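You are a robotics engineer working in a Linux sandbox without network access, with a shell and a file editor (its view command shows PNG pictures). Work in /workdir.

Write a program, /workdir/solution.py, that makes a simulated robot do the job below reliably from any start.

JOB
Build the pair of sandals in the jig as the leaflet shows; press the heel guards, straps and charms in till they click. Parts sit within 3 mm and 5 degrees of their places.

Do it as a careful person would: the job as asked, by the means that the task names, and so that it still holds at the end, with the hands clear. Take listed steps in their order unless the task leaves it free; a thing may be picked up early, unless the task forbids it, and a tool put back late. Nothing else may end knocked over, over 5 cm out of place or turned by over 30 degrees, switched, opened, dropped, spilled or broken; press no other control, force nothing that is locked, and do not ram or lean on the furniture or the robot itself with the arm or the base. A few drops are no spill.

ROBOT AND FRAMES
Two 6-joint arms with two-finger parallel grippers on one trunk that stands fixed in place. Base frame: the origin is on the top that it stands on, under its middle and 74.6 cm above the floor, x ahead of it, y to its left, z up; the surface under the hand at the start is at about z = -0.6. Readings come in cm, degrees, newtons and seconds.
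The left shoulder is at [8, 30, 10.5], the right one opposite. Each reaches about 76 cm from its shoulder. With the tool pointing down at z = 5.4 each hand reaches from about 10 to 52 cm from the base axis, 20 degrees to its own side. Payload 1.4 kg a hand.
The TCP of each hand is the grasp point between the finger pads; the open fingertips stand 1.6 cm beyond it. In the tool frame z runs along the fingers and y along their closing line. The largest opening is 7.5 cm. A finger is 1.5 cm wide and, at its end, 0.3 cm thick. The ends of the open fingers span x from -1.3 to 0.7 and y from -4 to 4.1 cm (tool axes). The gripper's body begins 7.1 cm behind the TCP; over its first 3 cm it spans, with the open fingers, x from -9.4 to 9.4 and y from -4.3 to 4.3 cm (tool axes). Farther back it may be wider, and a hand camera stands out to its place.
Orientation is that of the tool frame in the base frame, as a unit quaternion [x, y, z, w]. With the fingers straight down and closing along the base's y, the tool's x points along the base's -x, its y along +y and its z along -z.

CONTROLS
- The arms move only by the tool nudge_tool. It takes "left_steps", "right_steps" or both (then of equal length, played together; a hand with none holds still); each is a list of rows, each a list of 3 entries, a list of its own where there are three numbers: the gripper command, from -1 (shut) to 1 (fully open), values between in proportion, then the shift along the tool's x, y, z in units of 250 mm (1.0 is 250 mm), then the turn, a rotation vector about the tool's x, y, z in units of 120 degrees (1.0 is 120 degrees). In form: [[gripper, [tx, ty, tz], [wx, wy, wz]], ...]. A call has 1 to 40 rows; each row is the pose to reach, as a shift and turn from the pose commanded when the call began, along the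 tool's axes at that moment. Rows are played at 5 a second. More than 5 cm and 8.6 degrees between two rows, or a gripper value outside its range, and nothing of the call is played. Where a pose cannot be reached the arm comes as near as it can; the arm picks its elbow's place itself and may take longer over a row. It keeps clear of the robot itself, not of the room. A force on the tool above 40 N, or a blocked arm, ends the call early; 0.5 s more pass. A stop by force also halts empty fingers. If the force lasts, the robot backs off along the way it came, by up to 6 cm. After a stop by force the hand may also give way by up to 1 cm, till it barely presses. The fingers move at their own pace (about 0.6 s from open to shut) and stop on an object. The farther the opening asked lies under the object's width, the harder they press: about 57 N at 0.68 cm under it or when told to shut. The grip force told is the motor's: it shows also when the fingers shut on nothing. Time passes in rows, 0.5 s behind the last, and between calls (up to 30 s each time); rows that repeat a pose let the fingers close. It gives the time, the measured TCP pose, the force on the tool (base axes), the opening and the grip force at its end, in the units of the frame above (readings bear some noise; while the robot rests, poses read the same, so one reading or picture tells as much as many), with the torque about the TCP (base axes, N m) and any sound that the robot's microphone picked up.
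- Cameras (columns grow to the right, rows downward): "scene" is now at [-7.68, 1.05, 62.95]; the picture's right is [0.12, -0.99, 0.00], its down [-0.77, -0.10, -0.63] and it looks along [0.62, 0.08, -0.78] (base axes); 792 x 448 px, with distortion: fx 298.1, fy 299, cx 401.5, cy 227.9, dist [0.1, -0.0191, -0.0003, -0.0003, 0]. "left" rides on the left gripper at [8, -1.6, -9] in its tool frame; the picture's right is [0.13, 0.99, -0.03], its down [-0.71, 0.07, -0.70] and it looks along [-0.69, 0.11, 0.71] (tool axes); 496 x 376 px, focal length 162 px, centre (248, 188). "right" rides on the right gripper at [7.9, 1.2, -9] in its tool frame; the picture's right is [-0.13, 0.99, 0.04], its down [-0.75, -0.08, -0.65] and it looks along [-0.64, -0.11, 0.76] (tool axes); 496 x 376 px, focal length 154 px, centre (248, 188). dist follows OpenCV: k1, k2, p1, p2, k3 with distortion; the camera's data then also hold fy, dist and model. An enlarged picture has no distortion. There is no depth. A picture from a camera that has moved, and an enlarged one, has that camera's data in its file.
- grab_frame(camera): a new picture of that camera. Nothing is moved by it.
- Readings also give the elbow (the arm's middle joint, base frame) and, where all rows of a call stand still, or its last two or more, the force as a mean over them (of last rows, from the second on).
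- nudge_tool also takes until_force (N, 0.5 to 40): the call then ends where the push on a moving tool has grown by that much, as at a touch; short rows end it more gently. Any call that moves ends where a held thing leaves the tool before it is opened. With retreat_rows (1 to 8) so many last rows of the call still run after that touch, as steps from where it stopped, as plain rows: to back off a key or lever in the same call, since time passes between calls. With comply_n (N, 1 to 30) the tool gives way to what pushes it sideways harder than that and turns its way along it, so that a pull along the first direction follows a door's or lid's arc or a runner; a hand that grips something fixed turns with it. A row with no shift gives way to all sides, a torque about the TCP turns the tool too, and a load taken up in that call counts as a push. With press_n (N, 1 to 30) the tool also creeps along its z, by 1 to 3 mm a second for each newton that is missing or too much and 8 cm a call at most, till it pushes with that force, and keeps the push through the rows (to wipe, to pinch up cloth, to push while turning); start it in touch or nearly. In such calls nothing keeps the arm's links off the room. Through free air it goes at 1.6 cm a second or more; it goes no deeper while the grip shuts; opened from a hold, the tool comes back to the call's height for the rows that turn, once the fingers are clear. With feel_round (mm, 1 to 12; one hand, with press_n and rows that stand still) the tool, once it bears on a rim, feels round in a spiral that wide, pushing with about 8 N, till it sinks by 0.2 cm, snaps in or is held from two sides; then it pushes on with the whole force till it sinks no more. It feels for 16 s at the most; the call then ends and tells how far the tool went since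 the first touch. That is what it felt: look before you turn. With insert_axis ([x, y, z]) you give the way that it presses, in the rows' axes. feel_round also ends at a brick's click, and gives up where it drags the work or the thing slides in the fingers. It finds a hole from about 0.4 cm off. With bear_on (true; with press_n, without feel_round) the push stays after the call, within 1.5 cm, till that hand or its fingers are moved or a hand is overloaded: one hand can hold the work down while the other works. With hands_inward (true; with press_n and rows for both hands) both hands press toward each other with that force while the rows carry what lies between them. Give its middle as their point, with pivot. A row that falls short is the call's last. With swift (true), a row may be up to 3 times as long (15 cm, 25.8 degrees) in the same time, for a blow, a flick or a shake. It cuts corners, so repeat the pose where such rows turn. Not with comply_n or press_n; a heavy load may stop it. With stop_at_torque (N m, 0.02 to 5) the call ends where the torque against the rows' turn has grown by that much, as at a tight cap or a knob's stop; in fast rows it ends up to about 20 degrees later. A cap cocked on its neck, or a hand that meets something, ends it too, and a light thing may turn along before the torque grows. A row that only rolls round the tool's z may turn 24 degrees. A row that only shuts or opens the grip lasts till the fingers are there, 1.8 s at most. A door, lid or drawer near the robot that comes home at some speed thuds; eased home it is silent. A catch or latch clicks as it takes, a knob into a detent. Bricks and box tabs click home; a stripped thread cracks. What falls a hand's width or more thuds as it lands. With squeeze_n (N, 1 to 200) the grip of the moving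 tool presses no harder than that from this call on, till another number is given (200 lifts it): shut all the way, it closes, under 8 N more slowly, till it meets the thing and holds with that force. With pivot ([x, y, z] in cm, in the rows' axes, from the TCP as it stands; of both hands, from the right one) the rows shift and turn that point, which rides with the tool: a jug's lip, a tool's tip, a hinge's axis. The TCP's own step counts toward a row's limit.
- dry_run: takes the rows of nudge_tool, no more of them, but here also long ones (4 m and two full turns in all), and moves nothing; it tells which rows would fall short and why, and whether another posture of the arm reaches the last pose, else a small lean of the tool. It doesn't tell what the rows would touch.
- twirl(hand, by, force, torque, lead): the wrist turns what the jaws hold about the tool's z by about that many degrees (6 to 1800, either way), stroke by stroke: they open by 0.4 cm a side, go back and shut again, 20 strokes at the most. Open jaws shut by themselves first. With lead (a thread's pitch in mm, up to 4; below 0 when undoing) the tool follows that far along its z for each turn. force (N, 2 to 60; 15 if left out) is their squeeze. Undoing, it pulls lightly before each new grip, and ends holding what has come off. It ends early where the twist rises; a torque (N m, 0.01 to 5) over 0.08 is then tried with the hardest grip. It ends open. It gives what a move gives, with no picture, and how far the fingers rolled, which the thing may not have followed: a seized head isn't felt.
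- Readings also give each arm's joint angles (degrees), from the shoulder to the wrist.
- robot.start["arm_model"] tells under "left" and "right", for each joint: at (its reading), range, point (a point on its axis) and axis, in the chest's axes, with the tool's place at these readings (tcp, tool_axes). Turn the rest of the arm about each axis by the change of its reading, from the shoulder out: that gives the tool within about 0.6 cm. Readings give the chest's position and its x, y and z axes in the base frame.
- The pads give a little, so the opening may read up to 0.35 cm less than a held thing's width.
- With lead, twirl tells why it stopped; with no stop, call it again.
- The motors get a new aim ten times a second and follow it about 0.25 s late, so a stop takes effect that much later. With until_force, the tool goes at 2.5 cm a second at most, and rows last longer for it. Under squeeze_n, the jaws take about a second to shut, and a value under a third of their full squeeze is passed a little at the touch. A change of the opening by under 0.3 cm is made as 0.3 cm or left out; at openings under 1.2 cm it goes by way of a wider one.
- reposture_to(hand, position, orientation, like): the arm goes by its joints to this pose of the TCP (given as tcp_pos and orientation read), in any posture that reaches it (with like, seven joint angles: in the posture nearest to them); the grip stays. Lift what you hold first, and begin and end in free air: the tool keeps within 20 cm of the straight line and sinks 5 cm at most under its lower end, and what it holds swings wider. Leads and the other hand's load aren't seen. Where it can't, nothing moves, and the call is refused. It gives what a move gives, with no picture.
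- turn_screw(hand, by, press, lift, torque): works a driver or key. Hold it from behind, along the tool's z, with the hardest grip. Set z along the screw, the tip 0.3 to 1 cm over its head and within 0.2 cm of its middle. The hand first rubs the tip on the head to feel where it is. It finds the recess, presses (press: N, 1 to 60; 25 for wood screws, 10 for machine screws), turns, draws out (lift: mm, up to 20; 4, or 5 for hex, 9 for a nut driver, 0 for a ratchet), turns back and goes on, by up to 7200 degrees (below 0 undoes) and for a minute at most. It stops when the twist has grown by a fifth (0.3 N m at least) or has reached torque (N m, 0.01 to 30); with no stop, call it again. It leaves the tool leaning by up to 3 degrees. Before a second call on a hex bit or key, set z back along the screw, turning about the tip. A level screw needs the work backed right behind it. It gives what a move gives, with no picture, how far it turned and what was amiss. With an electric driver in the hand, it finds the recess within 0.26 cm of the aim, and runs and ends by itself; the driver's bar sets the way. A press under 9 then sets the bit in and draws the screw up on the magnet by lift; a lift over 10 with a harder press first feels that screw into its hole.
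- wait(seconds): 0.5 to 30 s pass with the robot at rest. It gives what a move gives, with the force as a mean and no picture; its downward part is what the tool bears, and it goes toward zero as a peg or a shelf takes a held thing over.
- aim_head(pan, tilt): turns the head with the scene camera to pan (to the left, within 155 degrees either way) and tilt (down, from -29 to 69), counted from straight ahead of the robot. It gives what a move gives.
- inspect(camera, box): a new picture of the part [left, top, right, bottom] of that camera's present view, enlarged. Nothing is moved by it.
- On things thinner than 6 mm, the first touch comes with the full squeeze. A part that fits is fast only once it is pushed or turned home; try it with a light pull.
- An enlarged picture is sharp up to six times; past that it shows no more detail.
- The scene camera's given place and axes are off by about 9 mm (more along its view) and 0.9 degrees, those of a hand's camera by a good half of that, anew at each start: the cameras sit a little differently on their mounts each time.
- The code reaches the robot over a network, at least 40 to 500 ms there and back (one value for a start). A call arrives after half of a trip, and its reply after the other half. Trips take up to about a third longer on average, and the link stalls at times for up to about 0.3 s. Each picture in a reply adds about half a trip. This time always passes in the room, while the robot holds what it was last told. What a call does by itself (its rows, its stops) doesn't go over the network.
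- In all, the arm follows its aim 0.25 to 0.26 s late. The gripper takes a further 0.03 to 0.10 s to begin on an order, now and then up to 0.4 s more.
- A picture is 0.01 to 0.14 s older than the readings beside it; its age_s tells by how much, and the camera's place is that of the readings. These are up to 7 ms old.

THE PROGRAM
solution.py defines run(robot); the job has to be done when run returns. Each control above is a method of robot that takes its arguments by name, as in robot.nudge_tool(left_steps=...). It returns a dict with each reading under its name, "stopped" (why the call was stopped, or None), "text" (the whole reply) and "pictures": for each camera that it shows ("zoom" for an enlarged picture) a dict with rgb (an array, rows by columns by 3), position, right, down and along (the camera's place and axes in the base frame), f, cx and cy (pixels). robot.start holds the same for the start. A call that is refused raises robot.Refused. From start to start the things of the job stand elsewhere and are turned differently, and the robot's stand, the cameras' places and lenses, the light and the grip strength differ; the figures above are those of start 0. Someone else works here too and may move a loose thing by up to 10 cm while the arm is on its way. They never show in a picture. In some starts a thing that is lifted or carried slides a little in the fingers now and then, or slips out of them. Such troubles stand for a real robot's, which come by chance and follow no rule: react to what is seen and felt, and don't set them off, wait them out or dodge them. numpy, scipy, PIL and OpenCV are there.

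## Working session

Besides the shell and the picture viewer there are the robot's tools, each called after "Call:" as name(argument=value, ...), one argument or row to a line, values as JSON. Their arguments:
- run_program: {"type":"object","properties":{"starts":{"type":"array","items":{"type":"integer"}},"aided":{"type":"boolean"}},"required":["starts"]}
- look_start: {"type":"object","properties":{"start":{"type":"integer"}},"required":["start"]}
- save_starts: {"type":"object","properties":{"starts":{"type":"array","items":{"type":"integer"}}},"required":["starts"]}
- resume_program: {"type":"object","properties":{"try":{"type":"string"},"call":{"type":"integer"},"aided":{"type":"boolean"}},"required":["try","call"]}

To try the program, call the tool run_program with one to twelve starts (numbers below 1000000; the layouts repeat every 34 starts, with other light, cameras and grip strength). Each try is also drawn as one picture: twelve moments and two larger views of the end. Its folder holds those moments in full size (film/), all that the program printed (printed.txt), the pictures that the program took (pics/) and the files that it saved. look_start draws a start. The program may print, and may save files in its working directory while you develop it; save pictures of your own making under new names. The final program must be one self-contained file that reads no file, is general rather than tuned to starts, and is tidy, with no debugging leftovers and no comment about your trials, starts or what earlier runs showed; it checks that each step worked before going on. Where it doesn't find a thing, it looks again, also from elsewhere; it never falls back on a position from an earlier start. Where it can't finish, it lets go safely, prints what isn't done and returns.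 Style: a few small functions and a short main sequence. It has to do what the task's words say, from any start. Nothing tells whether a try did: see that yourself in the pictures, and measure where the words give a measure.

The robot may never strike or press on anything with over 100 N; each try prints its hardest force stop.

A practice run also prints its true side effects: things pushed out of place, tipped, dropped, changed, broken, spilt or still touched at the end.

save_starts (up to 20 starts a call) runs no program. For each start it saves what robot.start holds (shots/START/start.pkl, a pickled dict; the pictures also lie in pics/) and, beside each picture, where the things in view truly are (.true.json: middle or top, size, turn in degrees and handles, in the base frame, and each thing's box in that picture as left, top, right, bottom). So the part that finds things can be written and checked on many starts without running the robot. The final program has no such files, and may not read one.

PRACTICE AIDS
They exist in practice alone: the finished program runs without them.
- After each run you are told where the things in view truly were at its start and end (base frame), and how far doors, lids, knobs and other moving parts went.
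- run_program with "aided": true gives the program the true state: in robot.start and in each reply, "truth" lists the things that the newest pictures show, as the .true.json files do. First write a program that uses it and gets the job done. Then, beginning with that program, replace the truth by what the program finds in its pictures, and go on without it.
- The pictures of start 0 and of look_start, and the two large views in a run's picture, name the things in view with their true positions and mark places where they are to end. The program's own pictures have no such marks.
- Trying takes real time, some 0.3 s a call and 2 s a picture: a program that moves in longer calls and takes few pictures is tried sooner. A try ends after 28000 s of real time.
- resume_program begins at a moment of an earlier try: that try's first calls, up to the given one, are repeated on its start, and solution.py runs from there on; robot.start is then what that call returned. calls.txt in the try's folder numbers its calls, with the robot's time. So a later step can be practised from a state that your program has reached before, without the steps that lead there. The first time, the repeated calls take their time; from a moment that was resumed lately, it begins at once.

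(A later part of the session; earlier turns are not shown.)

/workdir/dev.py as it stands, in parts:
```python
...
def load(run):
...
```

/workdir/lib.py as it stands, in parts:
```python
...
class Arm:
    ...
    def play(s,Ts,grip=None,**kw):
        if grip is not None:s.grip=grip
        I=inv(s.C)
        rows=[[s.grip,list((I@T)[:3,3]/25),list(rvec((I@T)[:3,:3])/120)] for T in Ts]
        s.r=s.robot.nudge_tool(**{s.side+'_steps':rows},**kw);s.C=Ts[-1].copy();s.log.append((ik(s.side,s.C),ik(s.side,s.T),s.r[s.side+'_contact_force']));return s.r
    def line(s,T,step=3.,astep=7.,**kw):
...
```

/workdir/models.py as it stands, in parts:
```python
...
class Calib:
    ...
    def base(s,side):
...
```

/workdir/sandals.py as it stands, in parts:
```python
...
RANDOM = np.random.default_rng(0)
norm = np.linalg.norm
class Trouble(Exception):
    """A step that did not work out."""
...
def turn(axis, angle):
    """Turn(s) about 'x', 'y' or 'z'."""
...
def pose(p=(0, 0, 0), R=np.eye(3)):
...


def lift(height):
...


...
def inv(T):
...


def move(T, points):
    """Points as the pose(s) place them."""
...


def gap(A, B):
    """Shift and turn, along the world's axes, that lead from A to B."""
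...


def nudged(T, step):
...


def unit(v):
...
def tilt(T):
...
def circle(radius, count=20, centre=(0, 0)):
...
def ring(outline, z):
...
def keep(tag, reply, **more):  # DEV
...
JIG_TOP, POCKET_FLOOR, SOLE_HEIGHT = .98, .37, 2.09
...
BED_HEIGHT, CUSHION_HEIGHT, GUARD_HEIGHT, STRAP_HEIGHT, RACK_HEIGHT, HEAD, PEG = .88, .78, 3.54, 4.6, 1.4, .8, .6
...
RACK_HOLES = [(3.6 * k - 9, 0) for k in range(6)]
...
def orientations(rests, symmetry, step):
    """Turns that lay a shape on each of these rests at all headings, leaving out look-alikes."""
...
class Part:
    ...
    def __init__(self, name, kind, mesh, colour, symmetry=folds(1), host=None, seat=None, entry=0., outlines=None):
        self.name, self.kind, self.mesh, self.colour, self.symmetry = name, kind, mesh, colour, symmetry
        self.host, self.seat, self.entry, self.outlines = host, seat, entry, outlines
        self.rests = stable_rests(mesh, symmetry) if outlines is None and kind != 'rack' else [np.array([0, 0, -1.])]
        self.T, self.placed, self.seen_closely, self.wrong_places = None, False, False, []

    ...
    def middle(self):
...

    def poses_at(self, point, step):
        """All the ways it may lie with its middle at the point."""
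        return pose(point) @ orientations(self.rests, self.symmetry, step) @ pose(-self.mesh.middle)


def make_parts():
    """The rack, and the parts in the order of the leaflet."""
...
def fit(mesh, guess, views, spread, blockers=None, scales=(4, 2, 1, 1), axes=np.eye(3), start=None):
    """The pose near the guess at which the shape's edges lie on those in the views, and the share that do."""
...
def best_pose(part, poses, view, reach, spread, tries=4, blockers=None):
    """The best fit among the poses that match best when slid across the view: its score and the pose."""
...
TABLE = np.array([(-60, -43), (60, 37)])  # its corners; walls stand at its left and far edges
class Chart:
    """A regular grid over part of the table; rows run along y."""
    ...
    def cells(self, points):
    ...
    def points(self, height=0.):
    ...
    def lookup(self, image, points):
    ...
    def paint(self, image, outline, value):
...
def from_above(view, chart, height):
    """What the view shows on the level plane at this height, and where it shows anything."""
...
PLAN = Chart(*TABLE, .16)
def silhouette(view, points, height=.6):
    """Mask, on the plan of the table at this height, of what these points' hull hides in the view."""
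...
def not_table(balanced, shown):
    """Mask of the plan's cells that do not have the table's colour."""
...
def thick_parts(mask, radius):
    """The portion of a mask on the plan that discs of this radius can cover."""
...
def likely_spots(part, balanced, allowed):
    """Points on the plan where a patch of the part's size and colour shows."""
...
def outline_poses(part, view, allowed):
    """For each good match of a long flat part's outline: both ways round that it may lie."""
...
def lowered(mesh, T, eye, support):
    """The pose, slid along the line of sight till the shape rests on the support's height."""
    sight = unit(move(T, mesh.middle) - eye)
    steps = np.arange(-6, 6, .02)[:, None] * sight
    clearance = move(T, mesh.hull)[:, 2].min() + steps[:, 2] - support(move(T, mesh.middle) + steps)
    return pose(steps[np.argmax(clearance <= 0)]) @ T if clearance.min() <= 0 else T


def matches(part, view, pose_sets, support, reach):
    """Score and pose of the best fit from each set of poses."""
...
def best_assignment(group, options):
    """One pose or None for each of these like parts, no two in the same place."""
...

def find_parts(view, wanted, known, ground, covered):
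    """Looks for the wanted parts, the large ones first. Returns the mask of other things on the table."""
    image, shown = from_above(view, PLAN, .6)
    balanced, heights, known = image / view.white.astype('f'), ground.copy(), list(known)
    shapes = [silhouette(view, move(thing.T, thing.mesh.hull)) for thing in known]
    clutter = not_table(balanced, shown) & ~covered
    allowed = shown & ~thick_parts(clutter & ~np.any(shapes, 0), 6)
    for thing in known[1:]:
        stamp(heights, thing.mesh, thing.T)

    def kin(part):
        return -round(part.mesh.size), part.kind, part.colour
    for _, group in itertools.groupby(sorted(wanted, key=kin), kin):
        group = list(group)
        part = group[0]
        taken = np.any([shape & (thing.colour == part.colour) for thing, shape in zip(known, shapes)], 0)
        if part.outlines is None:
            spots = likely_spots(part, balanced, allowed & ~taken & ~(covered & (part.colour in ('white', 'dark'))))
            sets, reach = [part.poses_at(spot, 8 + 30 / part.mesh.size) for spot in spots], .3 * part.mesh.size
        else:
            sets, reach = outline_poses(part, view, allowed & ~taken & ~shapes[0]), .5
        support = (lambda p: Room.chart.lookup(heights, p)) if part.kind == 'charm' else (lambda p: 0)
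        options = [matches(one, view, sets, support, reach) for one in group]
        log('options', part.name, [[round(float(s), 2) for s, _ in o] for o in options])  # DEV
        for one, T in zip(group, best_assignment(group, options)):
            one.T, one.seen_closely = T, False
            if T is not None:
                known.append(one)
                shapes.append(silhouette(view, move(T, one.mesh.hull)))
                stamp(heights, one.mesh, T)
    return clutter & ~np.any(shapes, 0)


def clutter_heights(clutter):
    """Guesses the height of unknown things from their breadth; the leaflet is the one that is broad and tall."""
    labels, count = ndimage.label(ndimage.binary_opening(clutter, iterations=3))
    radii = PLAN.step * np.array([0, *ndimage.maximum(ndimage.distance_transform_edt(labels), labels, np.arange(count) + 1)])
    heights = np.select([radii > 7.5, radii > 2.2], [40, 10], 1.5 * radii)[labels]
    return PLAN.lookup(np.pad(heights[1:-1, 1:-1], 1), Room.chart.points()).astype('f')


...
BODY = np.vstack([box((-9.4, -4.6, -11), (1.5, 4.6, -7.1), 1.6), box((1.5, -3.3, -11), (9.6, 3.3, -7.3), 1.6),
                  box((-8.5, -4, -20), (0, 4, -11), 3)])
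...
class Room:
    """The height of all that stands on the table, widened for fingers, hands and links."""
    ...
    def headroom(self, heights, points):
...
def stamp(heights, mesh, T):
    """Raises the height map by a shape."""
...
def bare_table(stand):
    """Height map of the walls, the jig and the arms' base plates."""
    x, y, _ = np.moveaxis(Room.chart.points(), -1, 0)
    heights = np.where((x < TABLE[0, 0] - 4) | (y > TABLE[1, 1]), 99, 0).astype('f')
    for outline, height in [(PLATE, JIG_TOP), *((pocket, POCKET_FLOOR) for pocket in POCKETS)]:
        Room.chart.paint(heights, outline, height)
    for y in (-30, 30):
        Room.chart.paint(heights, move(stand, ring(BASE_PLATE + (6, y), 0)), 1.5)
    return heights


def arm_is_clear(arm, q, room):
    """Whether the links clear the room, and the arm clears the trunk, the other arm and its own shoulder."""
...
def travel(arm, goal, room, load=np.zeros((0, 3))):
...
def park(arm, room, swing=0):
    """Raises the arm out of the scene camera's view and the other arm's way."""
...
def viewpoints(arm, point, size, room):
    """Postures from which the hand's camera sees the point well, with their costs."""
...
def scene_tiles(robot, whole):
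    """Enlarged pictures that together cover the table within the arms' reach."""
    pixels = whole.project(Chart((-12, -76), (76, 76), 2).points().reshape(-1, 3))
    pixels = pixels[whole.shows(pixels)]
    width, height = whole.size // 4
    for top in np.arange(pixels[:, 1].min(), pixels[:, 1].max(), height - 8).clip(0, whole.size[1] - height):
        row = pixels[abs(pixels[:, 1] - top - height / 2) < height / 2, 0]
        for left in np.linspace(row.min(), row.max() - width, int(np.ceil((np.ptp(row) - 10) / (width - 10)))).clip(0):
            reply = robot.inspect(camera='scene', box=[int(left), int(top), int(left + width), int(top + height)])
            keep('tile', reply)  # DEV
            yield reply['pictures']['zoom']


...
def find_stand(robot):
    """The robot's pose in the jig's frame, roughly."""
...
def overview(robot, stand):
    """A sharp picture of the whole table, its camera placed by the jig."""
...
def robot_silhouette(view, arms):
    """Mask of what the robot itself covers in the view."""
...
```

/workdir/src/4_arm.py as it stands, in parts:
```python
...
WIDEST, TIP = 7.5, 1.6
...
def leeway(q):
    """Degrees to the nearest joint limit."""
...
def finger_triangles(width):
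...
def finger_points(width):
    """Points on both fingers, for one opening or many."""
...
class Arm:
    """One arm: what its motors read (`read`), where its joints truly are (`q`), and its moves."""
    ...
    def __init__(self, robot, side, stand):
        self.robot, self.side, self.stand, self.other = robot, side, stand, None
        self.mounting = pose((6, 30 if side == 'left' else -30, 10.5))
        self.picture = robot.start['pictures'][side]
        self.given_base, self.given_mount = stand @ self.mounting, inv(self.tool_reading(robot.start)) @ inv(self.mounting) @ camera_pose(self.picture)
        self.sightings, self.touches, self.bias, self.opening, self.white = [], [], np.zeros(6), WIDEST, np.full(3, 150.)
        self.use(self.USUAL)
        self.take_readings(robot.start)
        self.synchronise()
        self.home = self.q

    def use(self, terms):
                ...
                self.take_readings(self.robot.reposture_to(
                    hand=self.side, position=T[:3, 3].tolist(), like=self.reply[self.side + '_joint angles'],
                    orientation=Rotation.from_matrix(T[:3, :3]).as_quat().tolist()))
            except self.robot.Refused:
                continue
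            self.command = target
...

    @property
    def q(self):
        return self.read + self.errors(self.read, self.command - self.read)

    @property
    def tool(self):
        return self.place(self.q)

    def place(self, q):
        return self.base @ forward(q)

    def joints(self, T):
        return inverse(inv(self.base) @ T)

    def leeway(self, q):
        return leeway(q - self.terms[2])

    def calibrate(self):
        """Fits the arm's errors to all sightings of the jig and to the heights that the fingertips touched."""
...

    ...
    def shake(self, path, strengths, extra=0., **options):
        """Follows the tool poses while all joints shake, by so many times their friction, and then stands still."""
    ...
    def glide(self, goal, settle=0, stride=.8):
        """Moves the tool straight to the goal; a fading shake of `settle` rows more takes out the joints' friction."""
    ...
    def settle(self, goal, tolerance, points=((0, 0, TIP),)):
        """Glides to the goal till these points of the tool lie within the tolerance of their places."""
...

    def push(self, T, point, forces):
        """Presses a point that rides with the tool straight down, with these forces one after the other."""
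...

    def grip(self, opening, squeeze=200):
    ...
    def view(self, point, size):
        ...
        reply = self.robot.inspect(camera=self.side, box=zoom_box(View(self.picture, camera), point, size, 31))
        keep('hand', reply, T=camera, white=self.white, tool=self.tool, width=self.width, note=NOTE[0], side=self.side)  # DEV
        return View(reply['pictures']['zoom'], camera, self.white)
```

View /workdir/v/a.png

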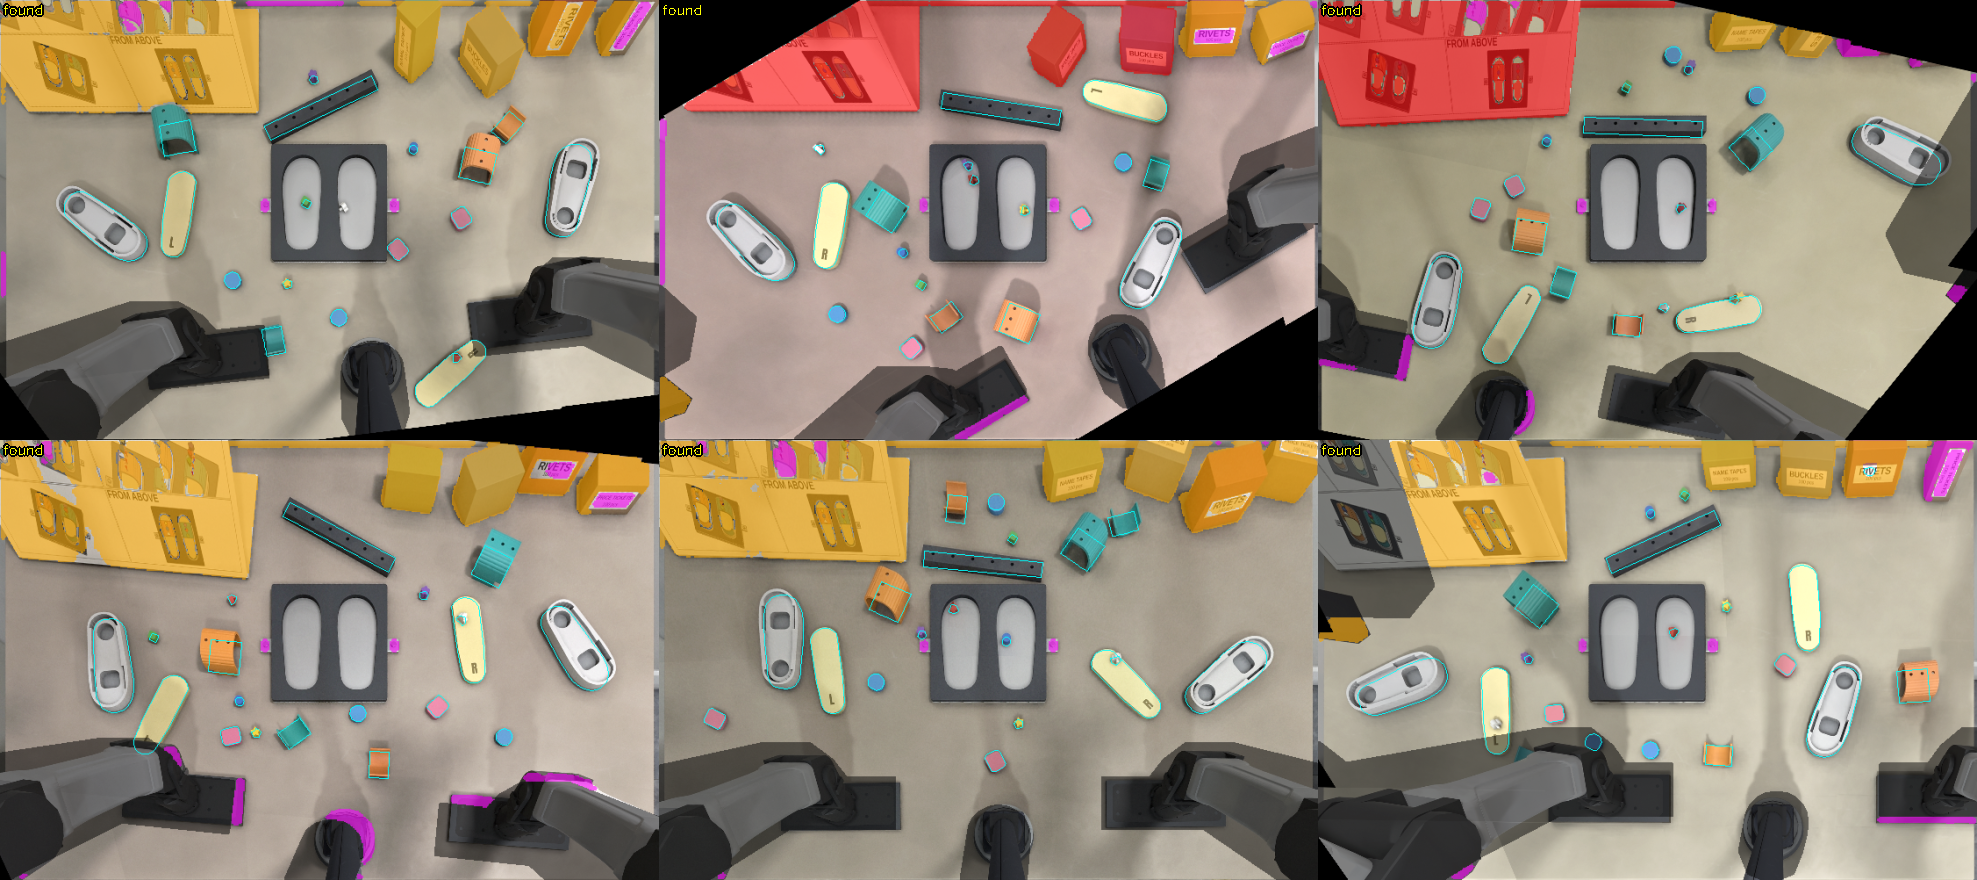

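```bash
cd /workdir; python3 - <<'E'
def sub(f,a,b,n=1):
    s=open(f).read();assert a in s,(f,a);open(f,'w').write(s.replace(a,b) if n==0 else s.replace(a,b,n))
s=open('src/5_survey.py').read();a=s.index('def find_parts')
s=s[:a]+'''def find_parts(view, wanted, known, ground, covered):
    """Looks for the wanted parts, the large ones first. Returns the mask of other things on the table."""
    image, shown = from_above(view, PLAN, .6)
    balanced, heights, known = image / view.white.astype('f'), ground.copy(), list(known)
    shapes = [silhouette(view, move(thing.T, thing.mesh.hull)) for thing in known]
    foreign = not_table(balanced, shown) & ~covered
    for thing in known:
        stamp(heights, thing.mesh, thing.T)

    def kin(part):
        return -round(part.mesh.size), part.kind, part.colour

    def clutter():
        return ndimage.binary_fill_holes(foreign & ~np.any(shapes, 0))
    for _, group in itertools.groupby(sorted(wanted, key=kin), kin):
        group = list(group)
        part = group[0]
        allowed = shown & ~thick_parts(clutter(), 2.4 if part.mesh.size < 5 else 6)
        allowed &= ~np.any([shape & (thing.colour == part.colour) for thing, shape in zip(known, shapes)], 0)
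        if part.outlines is None:
            spots = likely_spots(part, balanced, allowed & ~(covered & (part.colour in ('white', 'dark'))))
            sets, reach = [part.poses_at(spot, 8 + 30 / part.mesh.size) for spot in spots], .3 * part.mesh.size
        else:
            sets, reach = outline_poses(part, view, allowed & ~shapes[0]), .5
        support = heights if part.outlines is None and part.kind != 'rack' else 0 * heights
        options = [matches(one, view, sets, support, reach) for one in group]
        log('options', part.name, [[round(float(s), 2) for s, _ in o] for o in options])  # DEV
        for one, T in zip(group, best_assignment(group, options)):
            one.T, one.seen_closely = T, False
            if T is not None:
                known.append(one)
                shapes.append(silhouette(view, move(T, one.mesh.hull)))
                stamp(heights, one.mesh, T)
    return clutter(), covered | ~shown


def clutter_heights(clutter):
    """Guesses the height of unknown things from their breadth; the broadest is the leaflet, which leans back."""
    inner = np.pad(clutter[6:-6, 6:-6], 6)
    labels, count = ndimage.label(ndimage.binary_opening(inner, iterations=3))
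    radii = PLAN.step * np.array([0, *ndimage.maximum(ndimage.distance_transform_edt(labels), labels, np.arange(count) + 1)])
    leaflet = np.isin(labels, np.flatnonzero(np.bincount(labels.ravel()) * PLAN.step ** 2 > 400)) & (labels > 0)
    heights = np.where(radii > 2.2, 10, 1.5 * radii)[labels]
    slope = 2 + 1.3 * PLAN.step * np.maximum.accumulate(leaflet).cumsum(0)
    return np.where(slope > 2, slope, heights).astype('f')
'''
s=s.replace("steps[:, 2] - support(move(T, mesh.middle) + steps)","steps[:, 2] - Room.chart.lookup(support, move(T, mesh.middle) + steps)")
open('src/5_survey.py','w').write(s)
sub('src/6_moves.py',"    return heights\n\n\ndef arm_is_clear","    Room.chart.paint(heights, move(stand, ring(circle(6), 0)), 3)\n    return heights\n\n\ndef arm_is_clear")
sub('src/2_parts.py',"if outlines is None and kind != 'rack' else","if kind in ('guard', 'strap', 'charm') else")
sub('src/2_parts.py',"    def poses_at(",'''    @property
    def seats(self):
        """Its place as it may be turned there, all looking alike."""
        return self.host.T @ self.seat @ self.symmetry

    @property
    def outline(self):
        """The ground that it covers."""
        return cv2.convexHull(move(self.T, self.mesh.hull)[:, :2].astype('f'))[:, 0]

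    def distance_to(self, points):
        """From the ground that it covers to the nearest of the points; below 0 for one inside."""
        outline = self.outline
        return -max(cv2.pointPolygonTest(outline, (float(p[0]), float(p[1])), True) for p in points)

    def poses_at(''')
sub('src/2_parts.py',"        self.T, self.placed, self.seen_closely, self.wrong_places = None, False, False, []","        self.T, self.placed, self.clicked, self.seen_closely, self.wrong_places = None, False, False, False, []")
E
cat > src/8_grasps.py <<'E'


# ------------------------------------------------------------------ choosing grasps

# By kind: squeeze (N), force that presses it home (N), height of the approach, how far short of its seat it is let go
Handling = namedtuple('Handling', 'squeeze force rise short')
HANDLING = {'sole': Handling(30, 6, 2.4, 0), 'cushion': Handling(12, 6, 1.8, .55), 'footbed': Handling(25, 6, 1.8, .27),
            'guard': Handling(200, 30, 3.2, 0), 'strap': Handling(200, 30, 3.8, 0), 'charm': Handling(200, 30, 2.2, 0)}
# Where on the pads a part may sit: x in the tool's frame, distance from the tip, cost
PADS = [(.07, .75, 0), (.07, .42, .2), (.07, .28, .5), (.4, .23, 1), (-.3, .23, 1)]
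Grasps = namedtuple('Grasps', 'pose width opening cost')
Place = namedtuple('Place', 'host T')
Move = namedtuple('Move', 'cost arm grasp width opening place')


def opposite_sides(outline, z, step):
    """Pinches across an outline that will not slip."""
    for angle in np.arange(0, 180, step):
        R = turn('z', angle)[:2, :2]
        along, aside = (outline @ R).T
        a, b = aside[along > along.max() - .03], aside[along < along.min() + .03]
        skew = max(a.min() - b.max(), b.min() - a.max(), 0) / np.ptp(along)
        if skew < .2:
            centre = R @ ((along.max() + along.min()) / 2, (a.mean() + b.mean()) / 2)
            yield (*centre, z), angle, np.ptp(along), 8 * skew + .7 * (max(np.ptp(a), np.ptp(b)) < .3)


def pinches(part):
    """Where the fingers may close on a part: the point between them, their direction about z, the width and a cost."""
    top, outline = part.mesh.hull[:, 2].max(), part.mesh.hull[:, :2]
    if part.kind == 'charm':
        return list(opposite_sides(outline, .47, 9))
    if part.kind == 'cushion':
        return list(opposite_sides(outline, top - .15, 15))
    if part.kind == 'footbed':
        return [((0, y, top - .15), 0, 4.94, abs(y - .5) / 3) for y in (-1, .5, 2, 3.5)]
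    if part.kind == 'sole':
        sides = [[np.interp(y, *side[np.argsort(side[:, 1])].T[::-1]) for side in (outline[outline[:, 0] < 0], outline[outline[:, 0] > 0])]
                 for y in (-1, -2.5, -4)]
        return [(((a + b) / 2, y, -.4), 0, b - a, -y / 4) for y, (a, b) in zip((-1, -2.5, -4), sides)]
    if part.kind == 'guard':
        return [*(((0, -.44, z), 0, 4.89, .3) for z in (.75, top / 2, top - .75)), *(((0, -2.35, z), 90, .27, 0) for z in (.4, top - .4))]
    return [((0, .3, 2.3), 0, 5.84, 0), ((0, 0, top - .2), 90, 5.6, 1.5)]


def make_grasps(points, pitches, pads, margins):
    """Poses of the tool in a part's frame."""
    rows = [(pose(point) @ turn('z', angle + flip) @ turn('y', 180 + pitches) @ pose((-x, 0, depth - TIP)),
             width, min(WIDEST, width + 2 * margin), cost + pad_cost + 4 * (margins[0] - margin))
            for (point, angle, width, cost), flip, (x, depth, pad_cost), margin in itertools.product(points, (-90, 90), pads, margins)]
    poses, *others = zip(*rows)
    return Grasps(np.concatenate(poses), *(np.repeat(column, len(pitches)) for column in others))


def grasps_of(part):
    most = 30 if len(part.rests) == 1 else 180
    return make_grasps(pinches(part), np.arange(-most, min(most + 1, 180), 6.), PADS[part.kind == 'charm':], (.55, .3))


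def workable(arm, places, grasps, costs, room, rise, enough=np.inf):
    """Adds to the costs, by place and grasp, what it takes to get the hand there; infinite where that cannot be done."""
    downward, sideways = (places[:, 2, :3] @ grasps.pose[:, :3, axis].T for axis in (2, 1))
    pairs = RANDOM.permutation(np.argwhere(np.isfinite(costs) & (downward < -.5) & (abs(sideways) < .35)))[:20000]
    i, k = pairs.T
    T, totals = places[i] @ grasps.pose[k], np.full(costs.shape, np.inf)
    q = arm.joints(T)
    slack = np.minimum(arm.leeway(q), arm.leeway(arm.joints(lift(rise) @ T)) + 1)
    cost = costs[i, k] + 4 * (1 + downward[i, k]) + 4 * abs(sideways[i, k]) + (10 - slack).clip(0) / 5
    order = np.flatnonzero(slack > 3)
    order = order[np.argsort(cost[order])]
    for first in range(0, len(order), 200):
        n = order[first:first + 200]
        fingers = move(T[n], finger_points(grasps.opening[k[n]]))
        free = np.minimum(room.headroom(room.fine, fingers), room.headroom(room.wide, move(T[n], BODY)) - .2)
        crowding = (.3 - room.headroom(room.wide, fingers)).clip(0, .5)
        good = (free > .09) & arm_is_clear(arm, q[n], room)
        totals[i[n], k[n]] = np.where(good, cost[n] + 4 * (.3 - free).clip(0) + crowding, np.inf)
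        if np.isfinite(totals).sum() >= enough:
            break
    return totals


def moves(arms, part, T, places, place_costs, room):
    """For the places that the part can be taken to from the pose T: the best move to each, the cheapest first."""
    grasps, rise, found = grasps_of(part), HANDLING[part.kind].rise, []
    for arm in arms:
        taking = workable(arm, T[None], grasps, grasps.cost[None] + norm(T[:3, 3] - arm.base[:3, 3]) / 30, room, rise)[0]
        usable = Grasps(*(column[np.isfinite(taking)] for column in grasps))
        if len(usable.pose):
            costs = place_costs[:, None] + taking[np.isfinite(taking)]
            costs = workable(arm, np.array([place.T for place in places]), usable, costs, room, rise, 150)
            found += [Move(row[k], arm, usable.pose[k], usable.width[k], usable.opening[k], place)
                      for place, row, k in zip(places, costs, costs.argmin(1)) if np.isfinite(row[k])]
    return sorted(found, key=lambda option: option.cost)


def seat_places(part):
    seats = part.seats[np.abs(tilt(part.seats) - 90 * (part.kind == 'guard')) < 135]
    return [Place(part.host, lift(HANDLING[part.kind].short) @ T) for T in seats], np.zeros(len(seats))


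def awkwardness(part, poses):
    """How far these poses are turned from the part's seat."""
    between = inv(part.seats)[:, None] @ poses
    turned = np.degrees(np.arccos(((np.trace(between[..., :3, :3], axis1=-2, axis2=-1) - 1) / 2).clip(-1, 1)))
    return (tilt(between) / 15 + turned / 45).min(0)


def table_places(part, arms, room):
    """Free places on the table, in front of the robot, where the part may be laid down."""
    spots = Chart(TABLE[0] + 10, (TABLE[1, 0] - 10, 20), 2.5).points().reshape(-1, 3)
    clearance = Room.chart.lookup(ndimage.distance_transform_edt(room.fine == 0), spots) * Room.chart.step
    reach = np.min([abs(norm((spots - arm.base[:3, 3])[:, :2], axis=1) - 32) for arm in arms], 0)
    costs = reach / 8 + norm(spots, axis=1) / 20 + (9 - clearance).clip(0) / 3
    good = np.flatnonzero((clearance > 3) & (move(inv(arms[0].stand), spots)[:, 0] > 14))
    chosen = good[np.argsort(costs[good] + RANDOM.uniform(0, 1, len(good)))[:24]]
    turns = orientations(part.rests, part.symmetry[:1], 30) @ pose(-part.mesh.middle)
    turns[:, 2, 3] -= move(turns, part.mesh.hull)[..., 2].min(1)
    poses = (pose(spots[chosen])[:, None] @ turns).reshape(-1, 4, 4)
    samples = part.mesh.points[::len(part.mesh.points) // 60] - part.mesh.middle
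    footprint = part.mesh.middle + np.vstack([samples * .4, samples + .5 * unit(samples)])
    free = Room.chart.lookup(room.wide, move(poses, footprint)).max(1) == 0
    return [Place(None, T) for T in poses[free]], np.repeat(costs[chosen], len(turns))[free] + 2 * (part.kind == 'charm')


def rack_places(rack, others):
    """The rack's free holes; a peg may also go in a little askew."""
    holes = [hole for hole in move(rack.T, ring(RACK_HOLES, RACK_HEIGHT)) if all(other.distance_to([hole]) > 1.3 for other in others)]
    ways = list(itertools.product(holes, range(0, 360, 15), (0, -6, 6)))
    return ([Place(rack, pose(hole) @ turn('z', angle) @ turn('x', lean)) for hole, angle, lean in ways],
            np.array([1 + abs(lean) / 6 for _, _, lean in ways]))
E
cat > src/9_skills.py <<'E'


# ------------------------------------------------------------------ looking

def refit(bench, arm, thing, spread, axes=np.eye(3), scales=(4, 2, 1, 1)):
    """Takes a picture and fits a thing whose pose is nearly known: the pose and the share of edges that match."""
    view = arm.view(thing.middle, thing.mesh.size + 1.5)
    T, share = fit(thing.mesh, thing.T, [view], spread, bench.blockers(arm, thing), scales, axes)
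    log('  refit', thing.name, share, gap(thing.T, T)); snap(view, thing, T, bench.blockers(arm, thing))  # DEV
    return T, share


def recognise(bench, arm, part):
    """Searches a close picture for a part that may lie any way round near its supposed place."""
    reach = 2 if part.mesh.size < 9 else 1.2
    view, fingers = arm.view(part.middle, part.mesh.size + 2 * reach), move(arm.tool, finger_triangles(arm.width))
    if part.mesh.size > 9:
        centre = pose(part.mesh.middle)
        poses = part.T @ centre @ turn('z', [-4, -2, 0, 2, 4, 176, 178, 180, 182, 184]) @ inv(centre)
    else:
        poses = np.concatenate([part.T[None], part.poses_at(part.middle, 12)])
    twins = [other for other in bench.loose() if other.kind == part.kind and part.outlines] or [part]
    (score, T), found = max(((best_pose(one, poses, view, reach, (1, 1, 1, 8, 8, 15), 5, fingers), one) for one in twins),
                            key=lambda match: match[0][0])
    log(' recognise', part.name, '->', found.name, score, gap(part.T, T), 'tilt', tilt(T), 'low', move(T, part.mesh.hull)[:, 2].min()); snap(view, found, T)  # DEV
    if score > .5:
        part.T, found.T, found.seen_closely = found.T, T, True
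    return score > .5 and found is part


def examine(bench, part):
    """Looks at a part, and at what lies close to it, with a hand's camera."""
    room, tried = bench.room(), []
    for _ in range(3):
        options = []
        for arm in bench.arms:
            q, cost = viewpoints(arm, part.middle, part.mesh.size, room)
            sight = unit((arm.place(q) @ arm.mount)[:, :3, 3] - part.middle)
            cost += norm(part.middle - arm.base[:3, 3]) / 12 + (arm is not bench.active) + sum(5 * sight @ way for way in tried)
            options += zip(cost, sight, q, itertools.repeat(arm))
        if not options:
            break
        _, sight, q, arm = min(options, key=lambda option: option[0])
        tried.append(sight)
        bench.go(arm, q, WIDEST)
        if recognise(bench, arm, part):
            for other in bench.neighbours(part, 3):
                if not other.seen_closely:
                    recognise(bench, arm, other)
            return arm
    part.wrong_places.append(part.middle)
    part.T = None
    raise Trouble('the %s is not where it was seen' % part.name)


# ------------------------------------------------------------------ taking and placing

def check_hold(bench, arm):
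    """Measures how the part sits in the hand."""
    part = arm.load
    part.T = arm.tool @ inv(arm.grasp)
    for spread in np.array([(.15, .06, .15, 2, 4, 4), (.6, .1, .6, 4, 20, 10)]):
        T, share = refit(bench, arm, part, spread, arm.tool[:3, :3], (4, 2, 1, 1) if spread[0] < .5 else (12, 8, 4, 2, 1))
        if share > .45:
            part.T, arm.grasp = T, inv(T) @ arm.tool
            return
    raise Trouble('the %s does not sit in the hand as it should' % part.name)


def take(bench, part, plan):
    """Picks the part up, after a last look at it from just above."""
    arm, handling = plan.arm, HANDLING[part.kind]
    bench.go(arm, arm.joints(lift(handling.rise) @ part.T @ plan.grasp), plan.opening)
    arm.glide(lift(handling.rise) @ part.T @ plan.grasp, 4)
    T, share = refit(bench, arm, part, (.25, .25, .15, 2, 2, 5), scales=(6, 4, 2, 1, 1))
    if share < .45:
        raise Trouble('the %s has moved' % part.name)
    part.T = T
    arm.glide(lift(handling.rise - .6) @ T @ plan.grasp, 3)
    arm.settle(T @ plan.grasp, .11)
    tool = arm.tool
    arm.grip(0, handling.squeeze)
    log(' gripped', part.name, 'width', arm.width, 'of', plan.width, 'force', arm.reply[arm.side + '_gripper_force'], gap(tool, arm.tool))  # DEV
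    arm.load, arm.grasp, part.seen_closely = part, inv(T) @ tool, False
    arm.grasp = arm.grasp @ pose((0, (inv(arm.grasp) @ plan.grasp)[1, 3], 0))
    if not -.7 < arm.width - plan.width < .3:
        let_go(arm, plan.opening, handling.rise)
        raise Trouble('the fingers missed the %s' % part.name)
    arm.glide(lift(handling.rise) @ tool, 2)
    check_hold(bench, arm)


def let_go(arm, opening, rise):
    if arm.load:
        arm.load.T = arm.tool @ inv(arm.grasp)
    arm.load = None
    arm.grip(opening)
    arm.rise(rise)


def press(arm, T, point, force):
    """Presses down harder and harder, and eases off again. Tells whether anything clicked."""
    clicked, reached = False, 0
    for level in np.linspace(0, force, int(force // 8) + 2)[1:]:
        arm.push(T, point, np.r_[np.linspace(reached, level, 4)[1:], level, level])
        clicked, reached = arm.heard('click'), level
        log('  push', level, arm.reply[arm.side + '_contact_force'], gap(T, arm.tool), [l for l in arm.reply['text'].split('\n') if not l.startswith(('left', 'right', 'chest', 'head', 'time'))])  # DEV
        if clicked:
            break
    arm.push(T, point, np.r_[np.linspace(reached, 0, int(reached // 4) + 2)[1:], 0, 0])
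    return clicked


def enter(bench, arm, host, seat, entry):
    """Lowers the held part into the opening of its host, whose rim lies `entry` above the seat."""
    part, dip = arm.load, min(entry, .5)
    for attempt in range(4):
        arm.glide(lift(entry + .5) @ host.T @ seat @ arm.grasp, 6)
        check_hold(bench, arm)
        T, share = refit(bench, arm, host, (.12, .12, .1, .4, .4, 1)) if host.host or host is bench.rack else (host.T, 0)
        host.T = T if share > .4 else host.T
        rim = lift(entry) @ host.T @ seat @ arm.grasp
        corners = move(inv(arm.grasp), part.mesh.hull[move(rim @ inv(arm.grasp), part.mesh.hull)[:, 2].argsort()[:40]])
        arm.settle(lift(.25) @ rim, .08, corners)
        arm.glide(lift(-dip) @ rim, 6, .2)
        for reach in (.12, .22, 0):
            depth = (move(rim, corners) - move(arm.tool, corners))[:, 2].mean()
            log('  depth', depth, gap(rim, arm.tool))  # DEV
            if depth > .25:
                return
            if reach:
                arm.stir(lift(-dip) @ rim, reach, 8 / part.mesh.size * reach * 4)
    raise Trouble('the %s does not go into the %s' % (part.name, host.name))


def put(bench, plan, places, costs):
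    """Carries the held part to the best of these places that can be reached as it is held, and lets go of it."""
    arm, part, room = plan.arm, plan.arm.load, bench.room()
    handling = HANDLING[part.kind]
    costs = costs + np.array([norm(gap(plan.place.T, place.T) / (5, 5, 5, 20, 20, 20)) for place in places])
    held = Grasps(arm.grasp[None], None, np.array([arm.width + .5]), None)
    costs = workable(arm, lift(.15) @ np.array([place.T for place in places]), held, costs[:, None], room, handling.rise - .5, 20)
    host, T = places[costs.argmin()] if np.isfinite(costs.min()) else plan.place
    log(' put', part.name, host and host.name, costs.min(), T[:3, 3], 'grasp off', gap(plan.grasp, arm.grasp))  # DEV
    entry = 0 if host is None else part.entry
    T = lift(-handling.short * (host is part.host)) @ T
    bench.go(arm, arm.joints(lift(min(handling.rise, entry + 1.5)) @ T @ arm.grasp))
    if host is None:
        check_hold(bench, arm)
        arm.glide(lift(-.1) @ T @ arm.grasp, 8, .4)
    else:
        seat = inv(host.T) @ T
        enter(bench, arm, host, seat, entry)
        goal = lift(handling.short and entry - .45) @ host.T @ seat @ arm.grasp
        arm.glide(goal, 3, .3)
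        if host is part.host and not handling.short:
            force = handling.force if tilt(goal) > 155 else 6
            part.clicked = press(arm, goal, move(host.T @ seat, (*part.mesh.middle[:2], 0)), force)
    let_go(arm, max(plan.opening, arm.width + .6), handling.rise)
    if host is part.host:
        part.T = host.T @ seat
    return arm


def press_on_top(bench, part):
    """Presses a part home with the shut fingers."""
    top = move(part.T, {'guard': (0, -2.35, 0), 'strap': (0, .95, 0)}.get(part.kind, (0, 0, 0)))
    top[2] = move(part.T, part.mesh.hull)[:, 2].max() - .5 * (part.kind == 'sole')
    grasps = make_grasps([((0, 0, 0), 0, 0, 0), ((0, 0, 0), 90, 0, 1)], np.arange(-15., 16, 5), [(.07, 0, 0)], (0,))
    costs = [workable(arm, lift(.6) @ pose([top]), grasps, grasps.cost[None] + (arm is not bench.active), bench.room(), 1)[0] for arm in bench.arms]
    if not np.isfinite(costs).any():
        raise Trouble('no hand gets at the %s' % part.name)
    which, k = np.unravel_index(np.argmin(costs), np.shape(costs))
    arm, T = bench.arms[which], pose(top) @ grasps.pose[k]
    bench.go(arm, arm.joints(lift(1.5) @ T), 0)
    arm.settle(lift(.4) @ T, .12)
    arm.glide(lift(-.1) @ T, 2, .2)
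    part.clicked |= press(arm, T, top, HANDLING[part.kind].force)
    arm.rise(2)


# ------------------------------------------------------------------ the job

def set_aside(bench, part):
    """Lays a part down where it is out of the way, and from where it can best be taken to its seat."""
    if part.kind == 'charm' and bench.rack.T is not None and not bench.rack.seen_closely:
        examine(bench, bench.rack)
    room = bench.room(part)
    places, costs = table_places(part, bench.arms, room)
    if part.kind == 'charm' and bench.rack.T is not None:
        holes, hole_costs = rack_places(bench.rack, [other for other in bench.loose() if other is not part])
        places, costs = places + holes, np.r_[costs, hole_costs]
    costs = costs + awkwardness(part, np.array([place.T for place in places]))
    options = moves(bench.arms, part, part.T, places, costs, room)
    if not options:
        raise Trouble('no hand gets at the %s' % part.name)
    onward = (option for option in options[:8] if not part.host.placed or moves(bench.arms, part, option.place.T, *seat_places(part), room))
    plan = next(onward, options[0])
    log(' aside', part.name, plan.arm.side, plan.cost, plan.place.host and 'rack', plan.place.T[:3, 3], 'tilt', tilt(plan.place.T), 'tool', 180 - tilt(part.T @ plan.grasp), 180 - tilt(plan.place.T @ plan.grasp))  # DEV
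    take(bench, part, plan)
    put(bench, plan, places, costs)


def misfit(part):
    """How far the part is from its seat: sideways, upward and in degrees."""
    off = np.array([gap(T @ pose(part.mesh.middle), part.T @ pose(part.mesh.middle)) for T in part.seats])
    off = off[norm(off[:, 3:], axis=1).argmin()]
    return norm(off[:2]), off[2], norm(off[3:5]) if len(part.symmetry) > 20 else norm(off[3:])


def make_fast(bench, arm, part):
    """Checks a part that lies in its seat, and presses it home if need be."""
    for pressed in range(3):
        T, share = refit(bench, arm, part.host, (.1, .1, .1, .3, .3, 1))
        if share > .4 and part.host.host:
            part.host.T = T
        part.T, share = refit(bench, arm, part, (.2, .2, .3, 4, 4, 5), scales=(6, 4, 2, 1, 1))
        aside, high, turned = misfit(part)
        log(' misfit', part.name, share, aside, high, turned, 'clicked', part.clicked)  # DEV
        if share < .35 or aside > .27 or turned > 6:
            break
        if high < .17 and turned < 4 and (part.clicked or pressed or HANDLING[part.kind].force < 10):
            part.placed = True
            return
        press_on_top(bench, part)
        arm = bench.view_from(part)
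    raise Trouble('the %s is not in its seat' % part.name)


def advance(bench, part):
    """Takes the next step that brings the part to its seat."""
    if part.T is None:
        bench.find(part)
    examine(bench, part)
    for other in bench.in_the_way(part):
        examine(bench, other)
        return set_aside(bench, other)
    places, costs = seat_places(part)
    options = moves(bench.arms, part, part.T, places, costs, bench.room(part))
    if not options:
        return set_aside(bench, part)
    plan = options[0]
    log(' direct', part.name, plan.arm.side, plan.cost, 'tool', 180 - tilt(part.T @ plan.grasp), 180 - tilt(plan.place.T @ plan.grasp), 'width', plan.width, plan.opening)  # DEV
    take(bench, part, plan)
    make_fast(bench, put(bench, plan, places, costs), part)


def install(bench, part):
    for _ in range(12):
        try:
            advance(bench, part)
        except Trouble as why:
            print('%s: %s' % (part.name, why)); log('TROUBLE', part.name, why)  # DEV
            bench.free_hands()
        if part.placed:
            return
    raise Trouble('the %s could not be fitted' % part.name)
E
cat >> src/7_bench.py <<'E'


def feel_height(arm, room):
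    """Touches the jig with the shut fingers, to learn how far they stand from the camera."""
    spots = ring([(0, y) for y in range(-8, 9, 2)], JIG_TOP)
    spots = spots[Room.chart.lookup(room.wide, spots) <= JIG_TOP + .01]
    grasps = make_grasps([((0, 0, 0), 0, 0, 0), ((0, 0, 0), 90, 0, 0)], np.arange(-15., 16, 5), [(.07, 0, 0)], (0,))
    costs = workable(arm, lift(.6) @ pose(spots), grasps, np.zeros((len(spots), len(grasps.pose))), room, 1)
    if np.isfinite(costs).any():
        i, k = np.unravel_index(costs.argmin(), costs.shape)
        T, arm.opening = pose(spots[i]) @ grasps.pose[k], 0
        travel(arm, arm.joints(lift(1.5) @ T), room)
        arm.glide(lift(-.65) @ T, 8, .4)
        log('touch', arm.side, move(arm.tool, finger_points(0))[:, 2].min() - JIG_TOP)  # DEV
        arm.touches.append((arm.read, JIG_TOP - .02))
        arm.calibrate()
        arm.rise(2)


class Bench:
    """The two arms, and what is known of the things on the table."""

    def __init__(self, robot):
        self.robot, self.stand, self.active = robot, find_stand(robot), None
        self.rack, self.parts = make_parts()
        self.jig, self.ground = self.parts[0].host, bare_table(self.stand)
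        self.arms = left, right = Arm(robot, 'left', self.stand), Arm(robot, 'right', self.stand)
        left.other, right.other = right, left
        self.clutter = (4.7 + 1.2 * (Room.chart.points()[..., 1] - 15).clip(0, 18)).astype('f')

    def things(self):
        return [thing for thing in (self.jig, self.rack, *self.parts) if thing.T is not None]

    def loose(self):
        return [part for part in self.parts if part.T is not None and not part.placed and all(part is not arm.load for arm in self.arms)]

    def neighbours(self, part, reach):
        return [other for other in self.loose() if other is not part and part.distance_to([*other.outline, other.middle]) < reach]

    def in_the_way(self, part):
        """Small loose parts that lie on this one, or on the jig."""
        on_it = [other for other in self.neighbours(part, 0) if other.middle[2] > part.middle[2] + .3 and other.mesh.size < part.mesh.size]
        return on_it + [other for other in self.loose() if other is not part and self.jig.distance_to([other.middle]) < -.3]

    def room(self, without=None):
        heights = np.maximum(self.ground, self.clutter)
        for thing in self.things()[1:]:
            if thing is not without and all(thing is not arm.load for arm in self.arms):
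                stamp(heights, thing.mesh, thing.T)
        return Room(heights)

    def blockers(self, arm, thing):
        """Triangles of all that may hide the thing from the hand's camera."""
        near = [other for other in self.things()[1:] if other is not thing and thing.distance_to([*other.outline, other.middle]) < 3]
        return np.vstack([move(arm.tool, finger_triangles(arm.width)), *(move(other.T, other.mesh.tri) for other in near)])

    def go(self, arm, q, opening=None):
        """Takes an arm, with what it holds, to a posture, once the other arm is out of its way."""
        room = self.room()
        park(arm.other, room, arm.other.home[0])
        self.active, arm.opening = arm, arm.opening if opening is None else opening
        if arm.load:
            samples = arm.load.mesh.points[::len(arm.load.mesh.points) // 80]
            return travel(arm, q, room, move(inv(arm.grasp), samples))
        travel(arm, q, room)

    def view_from(self, part):
        """Takes the arm that is at work to where its camera sees the part."""
        q, cost = viewpoints(self.active, part.middle, part.mesh.size, self.room())
        self.go(self.active, q[cost.argmin()], WIDEST)
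        return self.active

    def survey(self, swing=0):
        """Looks over the table for all that has no known place."""
        for arm, sign in zip(self.arms, (1, -1)):
            park(arm, self.room(), sign * swing)
        view = overview(self.robot, self.stand)
        wanted = [thing for thing in (self.rack, *self.parts) if thing.T is None]
        clutter, unseen = find_parts(view, wanted, self.things(), self.ground, robot_silhouette(view, self.arms))
        heights, unseen = (PLAN.lookup(layer, Room.chart.points()) for layer in (clutter_heights(clutter), unseen))
        self.clutter = np.maximum(heights, self.clutter * (unseen & (self.clutter > 8)))
        snap_plan(self, view)  # DEV

    def find(self, part):
        for swing in (0, 45, -35):
            self.survey(swing)
            if part.T is not None:
                return
        part.wrong_places = []
        raise Trouble('the %s is not in sight' % part.name)

    def prepare(self):
        self.survey()
        for arm in self.arms:
            room = self.room()
            park(arm.other, room)
            calibrate(arm, room)
            feel_height(arm, room)
            self.active = arm

    def free_hands(self):
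        """Lays down whatever a hand still holds, or notes that it is lost."""
        for arm in self.arms:
            part = arm.load
            if part and arm.width < .1 and part.kind != 'guard':
                part.T, arm.load = None, None
            elif part:
                part.T = arm.tool @ inv(arm.grasp)
                room = self.room()
                drop = room.headroom(room.fine, np.vstack([move(part.T, part.mesh.points), move(arm.tool, np.vstack([BODY, finger_points(arm.width)]))]))
                arm.glide(lift(-max(drop, 0)) @ arm.tool, 3)
                let_go(arm, arm.width + .8, 2.5)
E
python3 - <<'E'
def sub(f,a,b,n=1):
    s=open(f).read();assert a in s,(f,a);open(f,'w').write(s.replace(a,b) if n==0 else s.replace(a,b,n))
sub('/workdir/src/4_arm.py',"    def push(self,",'''    def rise(self, height):
        """Goes straight up, as far as the arm can."""
        goals = pose(np.outer(np.linspace(height, .2, 8), (0, 0, 1))) @ self.tool
        self.glide(goals[np.argmax(self.leeway(self.joints(goals)) > 1)], 1, .5)

    def stir(self, T, reach, twist):
        """Circles round the pose, shaking, and turns to and fro about the vertical."""
        phase = np.linspace(0, 1, 22)
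        size, way = np.sin(np.pi * phase) ** .5, np.exp(4j * np.pi * phase)
        steps = np.c_[reach * way.real, reach * way.imag, np.zeros((22, 3)), twist * np.sin(6 * np.pi * phase)] * size[:, None]
        self.shake(np.array([nudged(T, step) for step in steps]), np.full(22, 2.8))

    def heard(self, sound):
        return sound in self.reply['text'].lower()

    def push(self,''')
sub('/workdir/src/4_arm.py',"np.sin(np.pi * phase) ** .5","abs(np.sin(np.pi * phase)) ** .5")
sub('/workdir/src/4_arm.py',"        self.use(self.USUAL)\n","        self.load, self.grasp = None, None\n        self.use(self.USUAL)\n")
sub('/workdir/src/4_arm.py',"        keep('hand', reply, T=camera, white=self.white, tool=self.tool, width=self.width, note=NOTE[0], side=self.side)  # DEV\n","        LAST[:] = reply, self  # DEV\n")
sub('/workdir/src/7_bench.py',"            keep('tile', reply)  # DEV\n","")
E
cat > src/1z_dev.py <<'E'
NOTE, LAST, COUNT = [''], [None, None], [0, 0, 0.]  # DEV
def log(*a):  # DEV
    np.set_printoptions(precision=2, suppress=True, linewidth=250)  # DEV
    with open('log.txt', 'a') as f: print('%d %.0fs' % (COUNT[1], COUNT[2]), *[round(float(x), 2) if isinstance(x, (float, np.floating)) else x for x in a], file=f)  # DEV
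def snap(view, thing, T, blockers=None):  # DEV
    import pickle, os  # DEV
    os.makedirs('snaps', exist_ok=True); COUNT[0] += 1; v = copy.copy(view); v.blurs = {}; v.rgb = cv2.imencode('.png', view.rgb)[1]  # DEV
    pickle.dump(dict(view=v, name=thing.name, guess=thing.T, T=T, blockers=None if blockers is None else blockers.astype('f'), tool=LAST[1].tool, width=LAST[1].width, truth=LAST[0].get('truth')), open('snaps/%04d.pkl' % COUNT[1], 'wb'))  # DEV
def snap_plan(bench, view):  # DEV
    import pickle  # DEV
    im = np.ascontiguousarray(np.clip(from_above(view, PLAN, .6)[0] / view.white * 170, 0, 255).astype('uint8')[..., ::-1]); u = Room.chart.lookup(bench.clutter, PLAN.points())  # DEV
    im[u > 0] = im[u > 0] * .6 + np.where(u[u > 0, None] > 8, (0, 60, 100), (100, 0, 100))  # DEV
    for p in bench.things(): cv2.polylines(im, [PLAN.cells(p.outline).round().astype('int32')], 1, (255, 255, 0))  # DEV
    cv2.imwrite('plan%04d.png' % COUNT[1], im[::-1]); v = copy.copy(view); v.blurs = {}; v.rgb = cv2.imencode('.jpg', view.rgb, [1, 97])[1]  # DEV
    pickle.dump(dict(view=v, q=[a.q for a in bench.arms], stand=bench.stand, T={p.name: p.T for p in bench.things()}), open('plan%04d.pkl' % COUNT[1], 'wb'))  # DEV
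E
cat > devrun.py <<'E'
"""dev wrapper: counts calls, pickles checkpoints; RESUME=(folder,call) continues from one"""
import pickle,sys,traceback,time
import sandals
from sandals import *
class Counted:
    def __init__(s,robot):s.r=robot;s.start=robot.start;s.Refused=robot.Refused
    def __getattr__(s,n):
        f=getattr(s.r,n)
        def g(**k):
            COUNT[1]+=1
            r=f(**k);COUNT[2]=r.get('time_s',COUNT[2]);return r
        return g
def save(bench):
    R=bench.robot;bench.robot=None;keepers=[(a.robot,a.reply) for a in bench.arms]
    for a in bench.arms:a.robot=None;a.reply={k:v for k,v in a.reply.items() if k!='pictures'}
    pickle.dump(bench,open('ck%04d.pkl'%COUNT[1],'wb'));bench.robot=R
    for a in bench.arms:a.robot=R
def go(robot,resume=None,last=16):
    robot=Counted(robot);t0=time.time()
    if resume:
        bench=pickle.load(open('/workdir/runs/%s/ck%04d.pkl'%resume,'rb'));bench.robot=robot;COUNT[1]=resume[1]
        for a in bench.arms:a.robot=robot
        rack,parts=make_parts()
        for p,n in zip([bench.rack]+bench.parts,[rack]+parts):p.mesh,p.seat,p.entry,p.rests=n.mesh,n.seat,n.entry,n.rests
    else:
        bench=Bench(robot);bench.prepare()
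    try:
        for part in bench.parts[:last]:
            if part.placed:continue
            save(bench);log('==',part.name,'real %.0f cpu %.0f'%(time.time()-t0,time.process_time()))
            install(bench,part)
        log('ALL DONE')
    except Trouble as e:log('GAVE UP',e);print('gave up',e)
    except Exception:log('CRASH',traceback.format_exc());print('crash')
    save(bench)
    for a in bench.arms:park(a,bench.room())
    overview(robot,bench.stand) if 0 else None
E
cat > solution.py <<'E'
import sys
sys.path.insert(0,'/workdir')
import devrun
def run(robot):devrun.go(robot,None,6)
E
./build.sh
```

```text
(no output)
```

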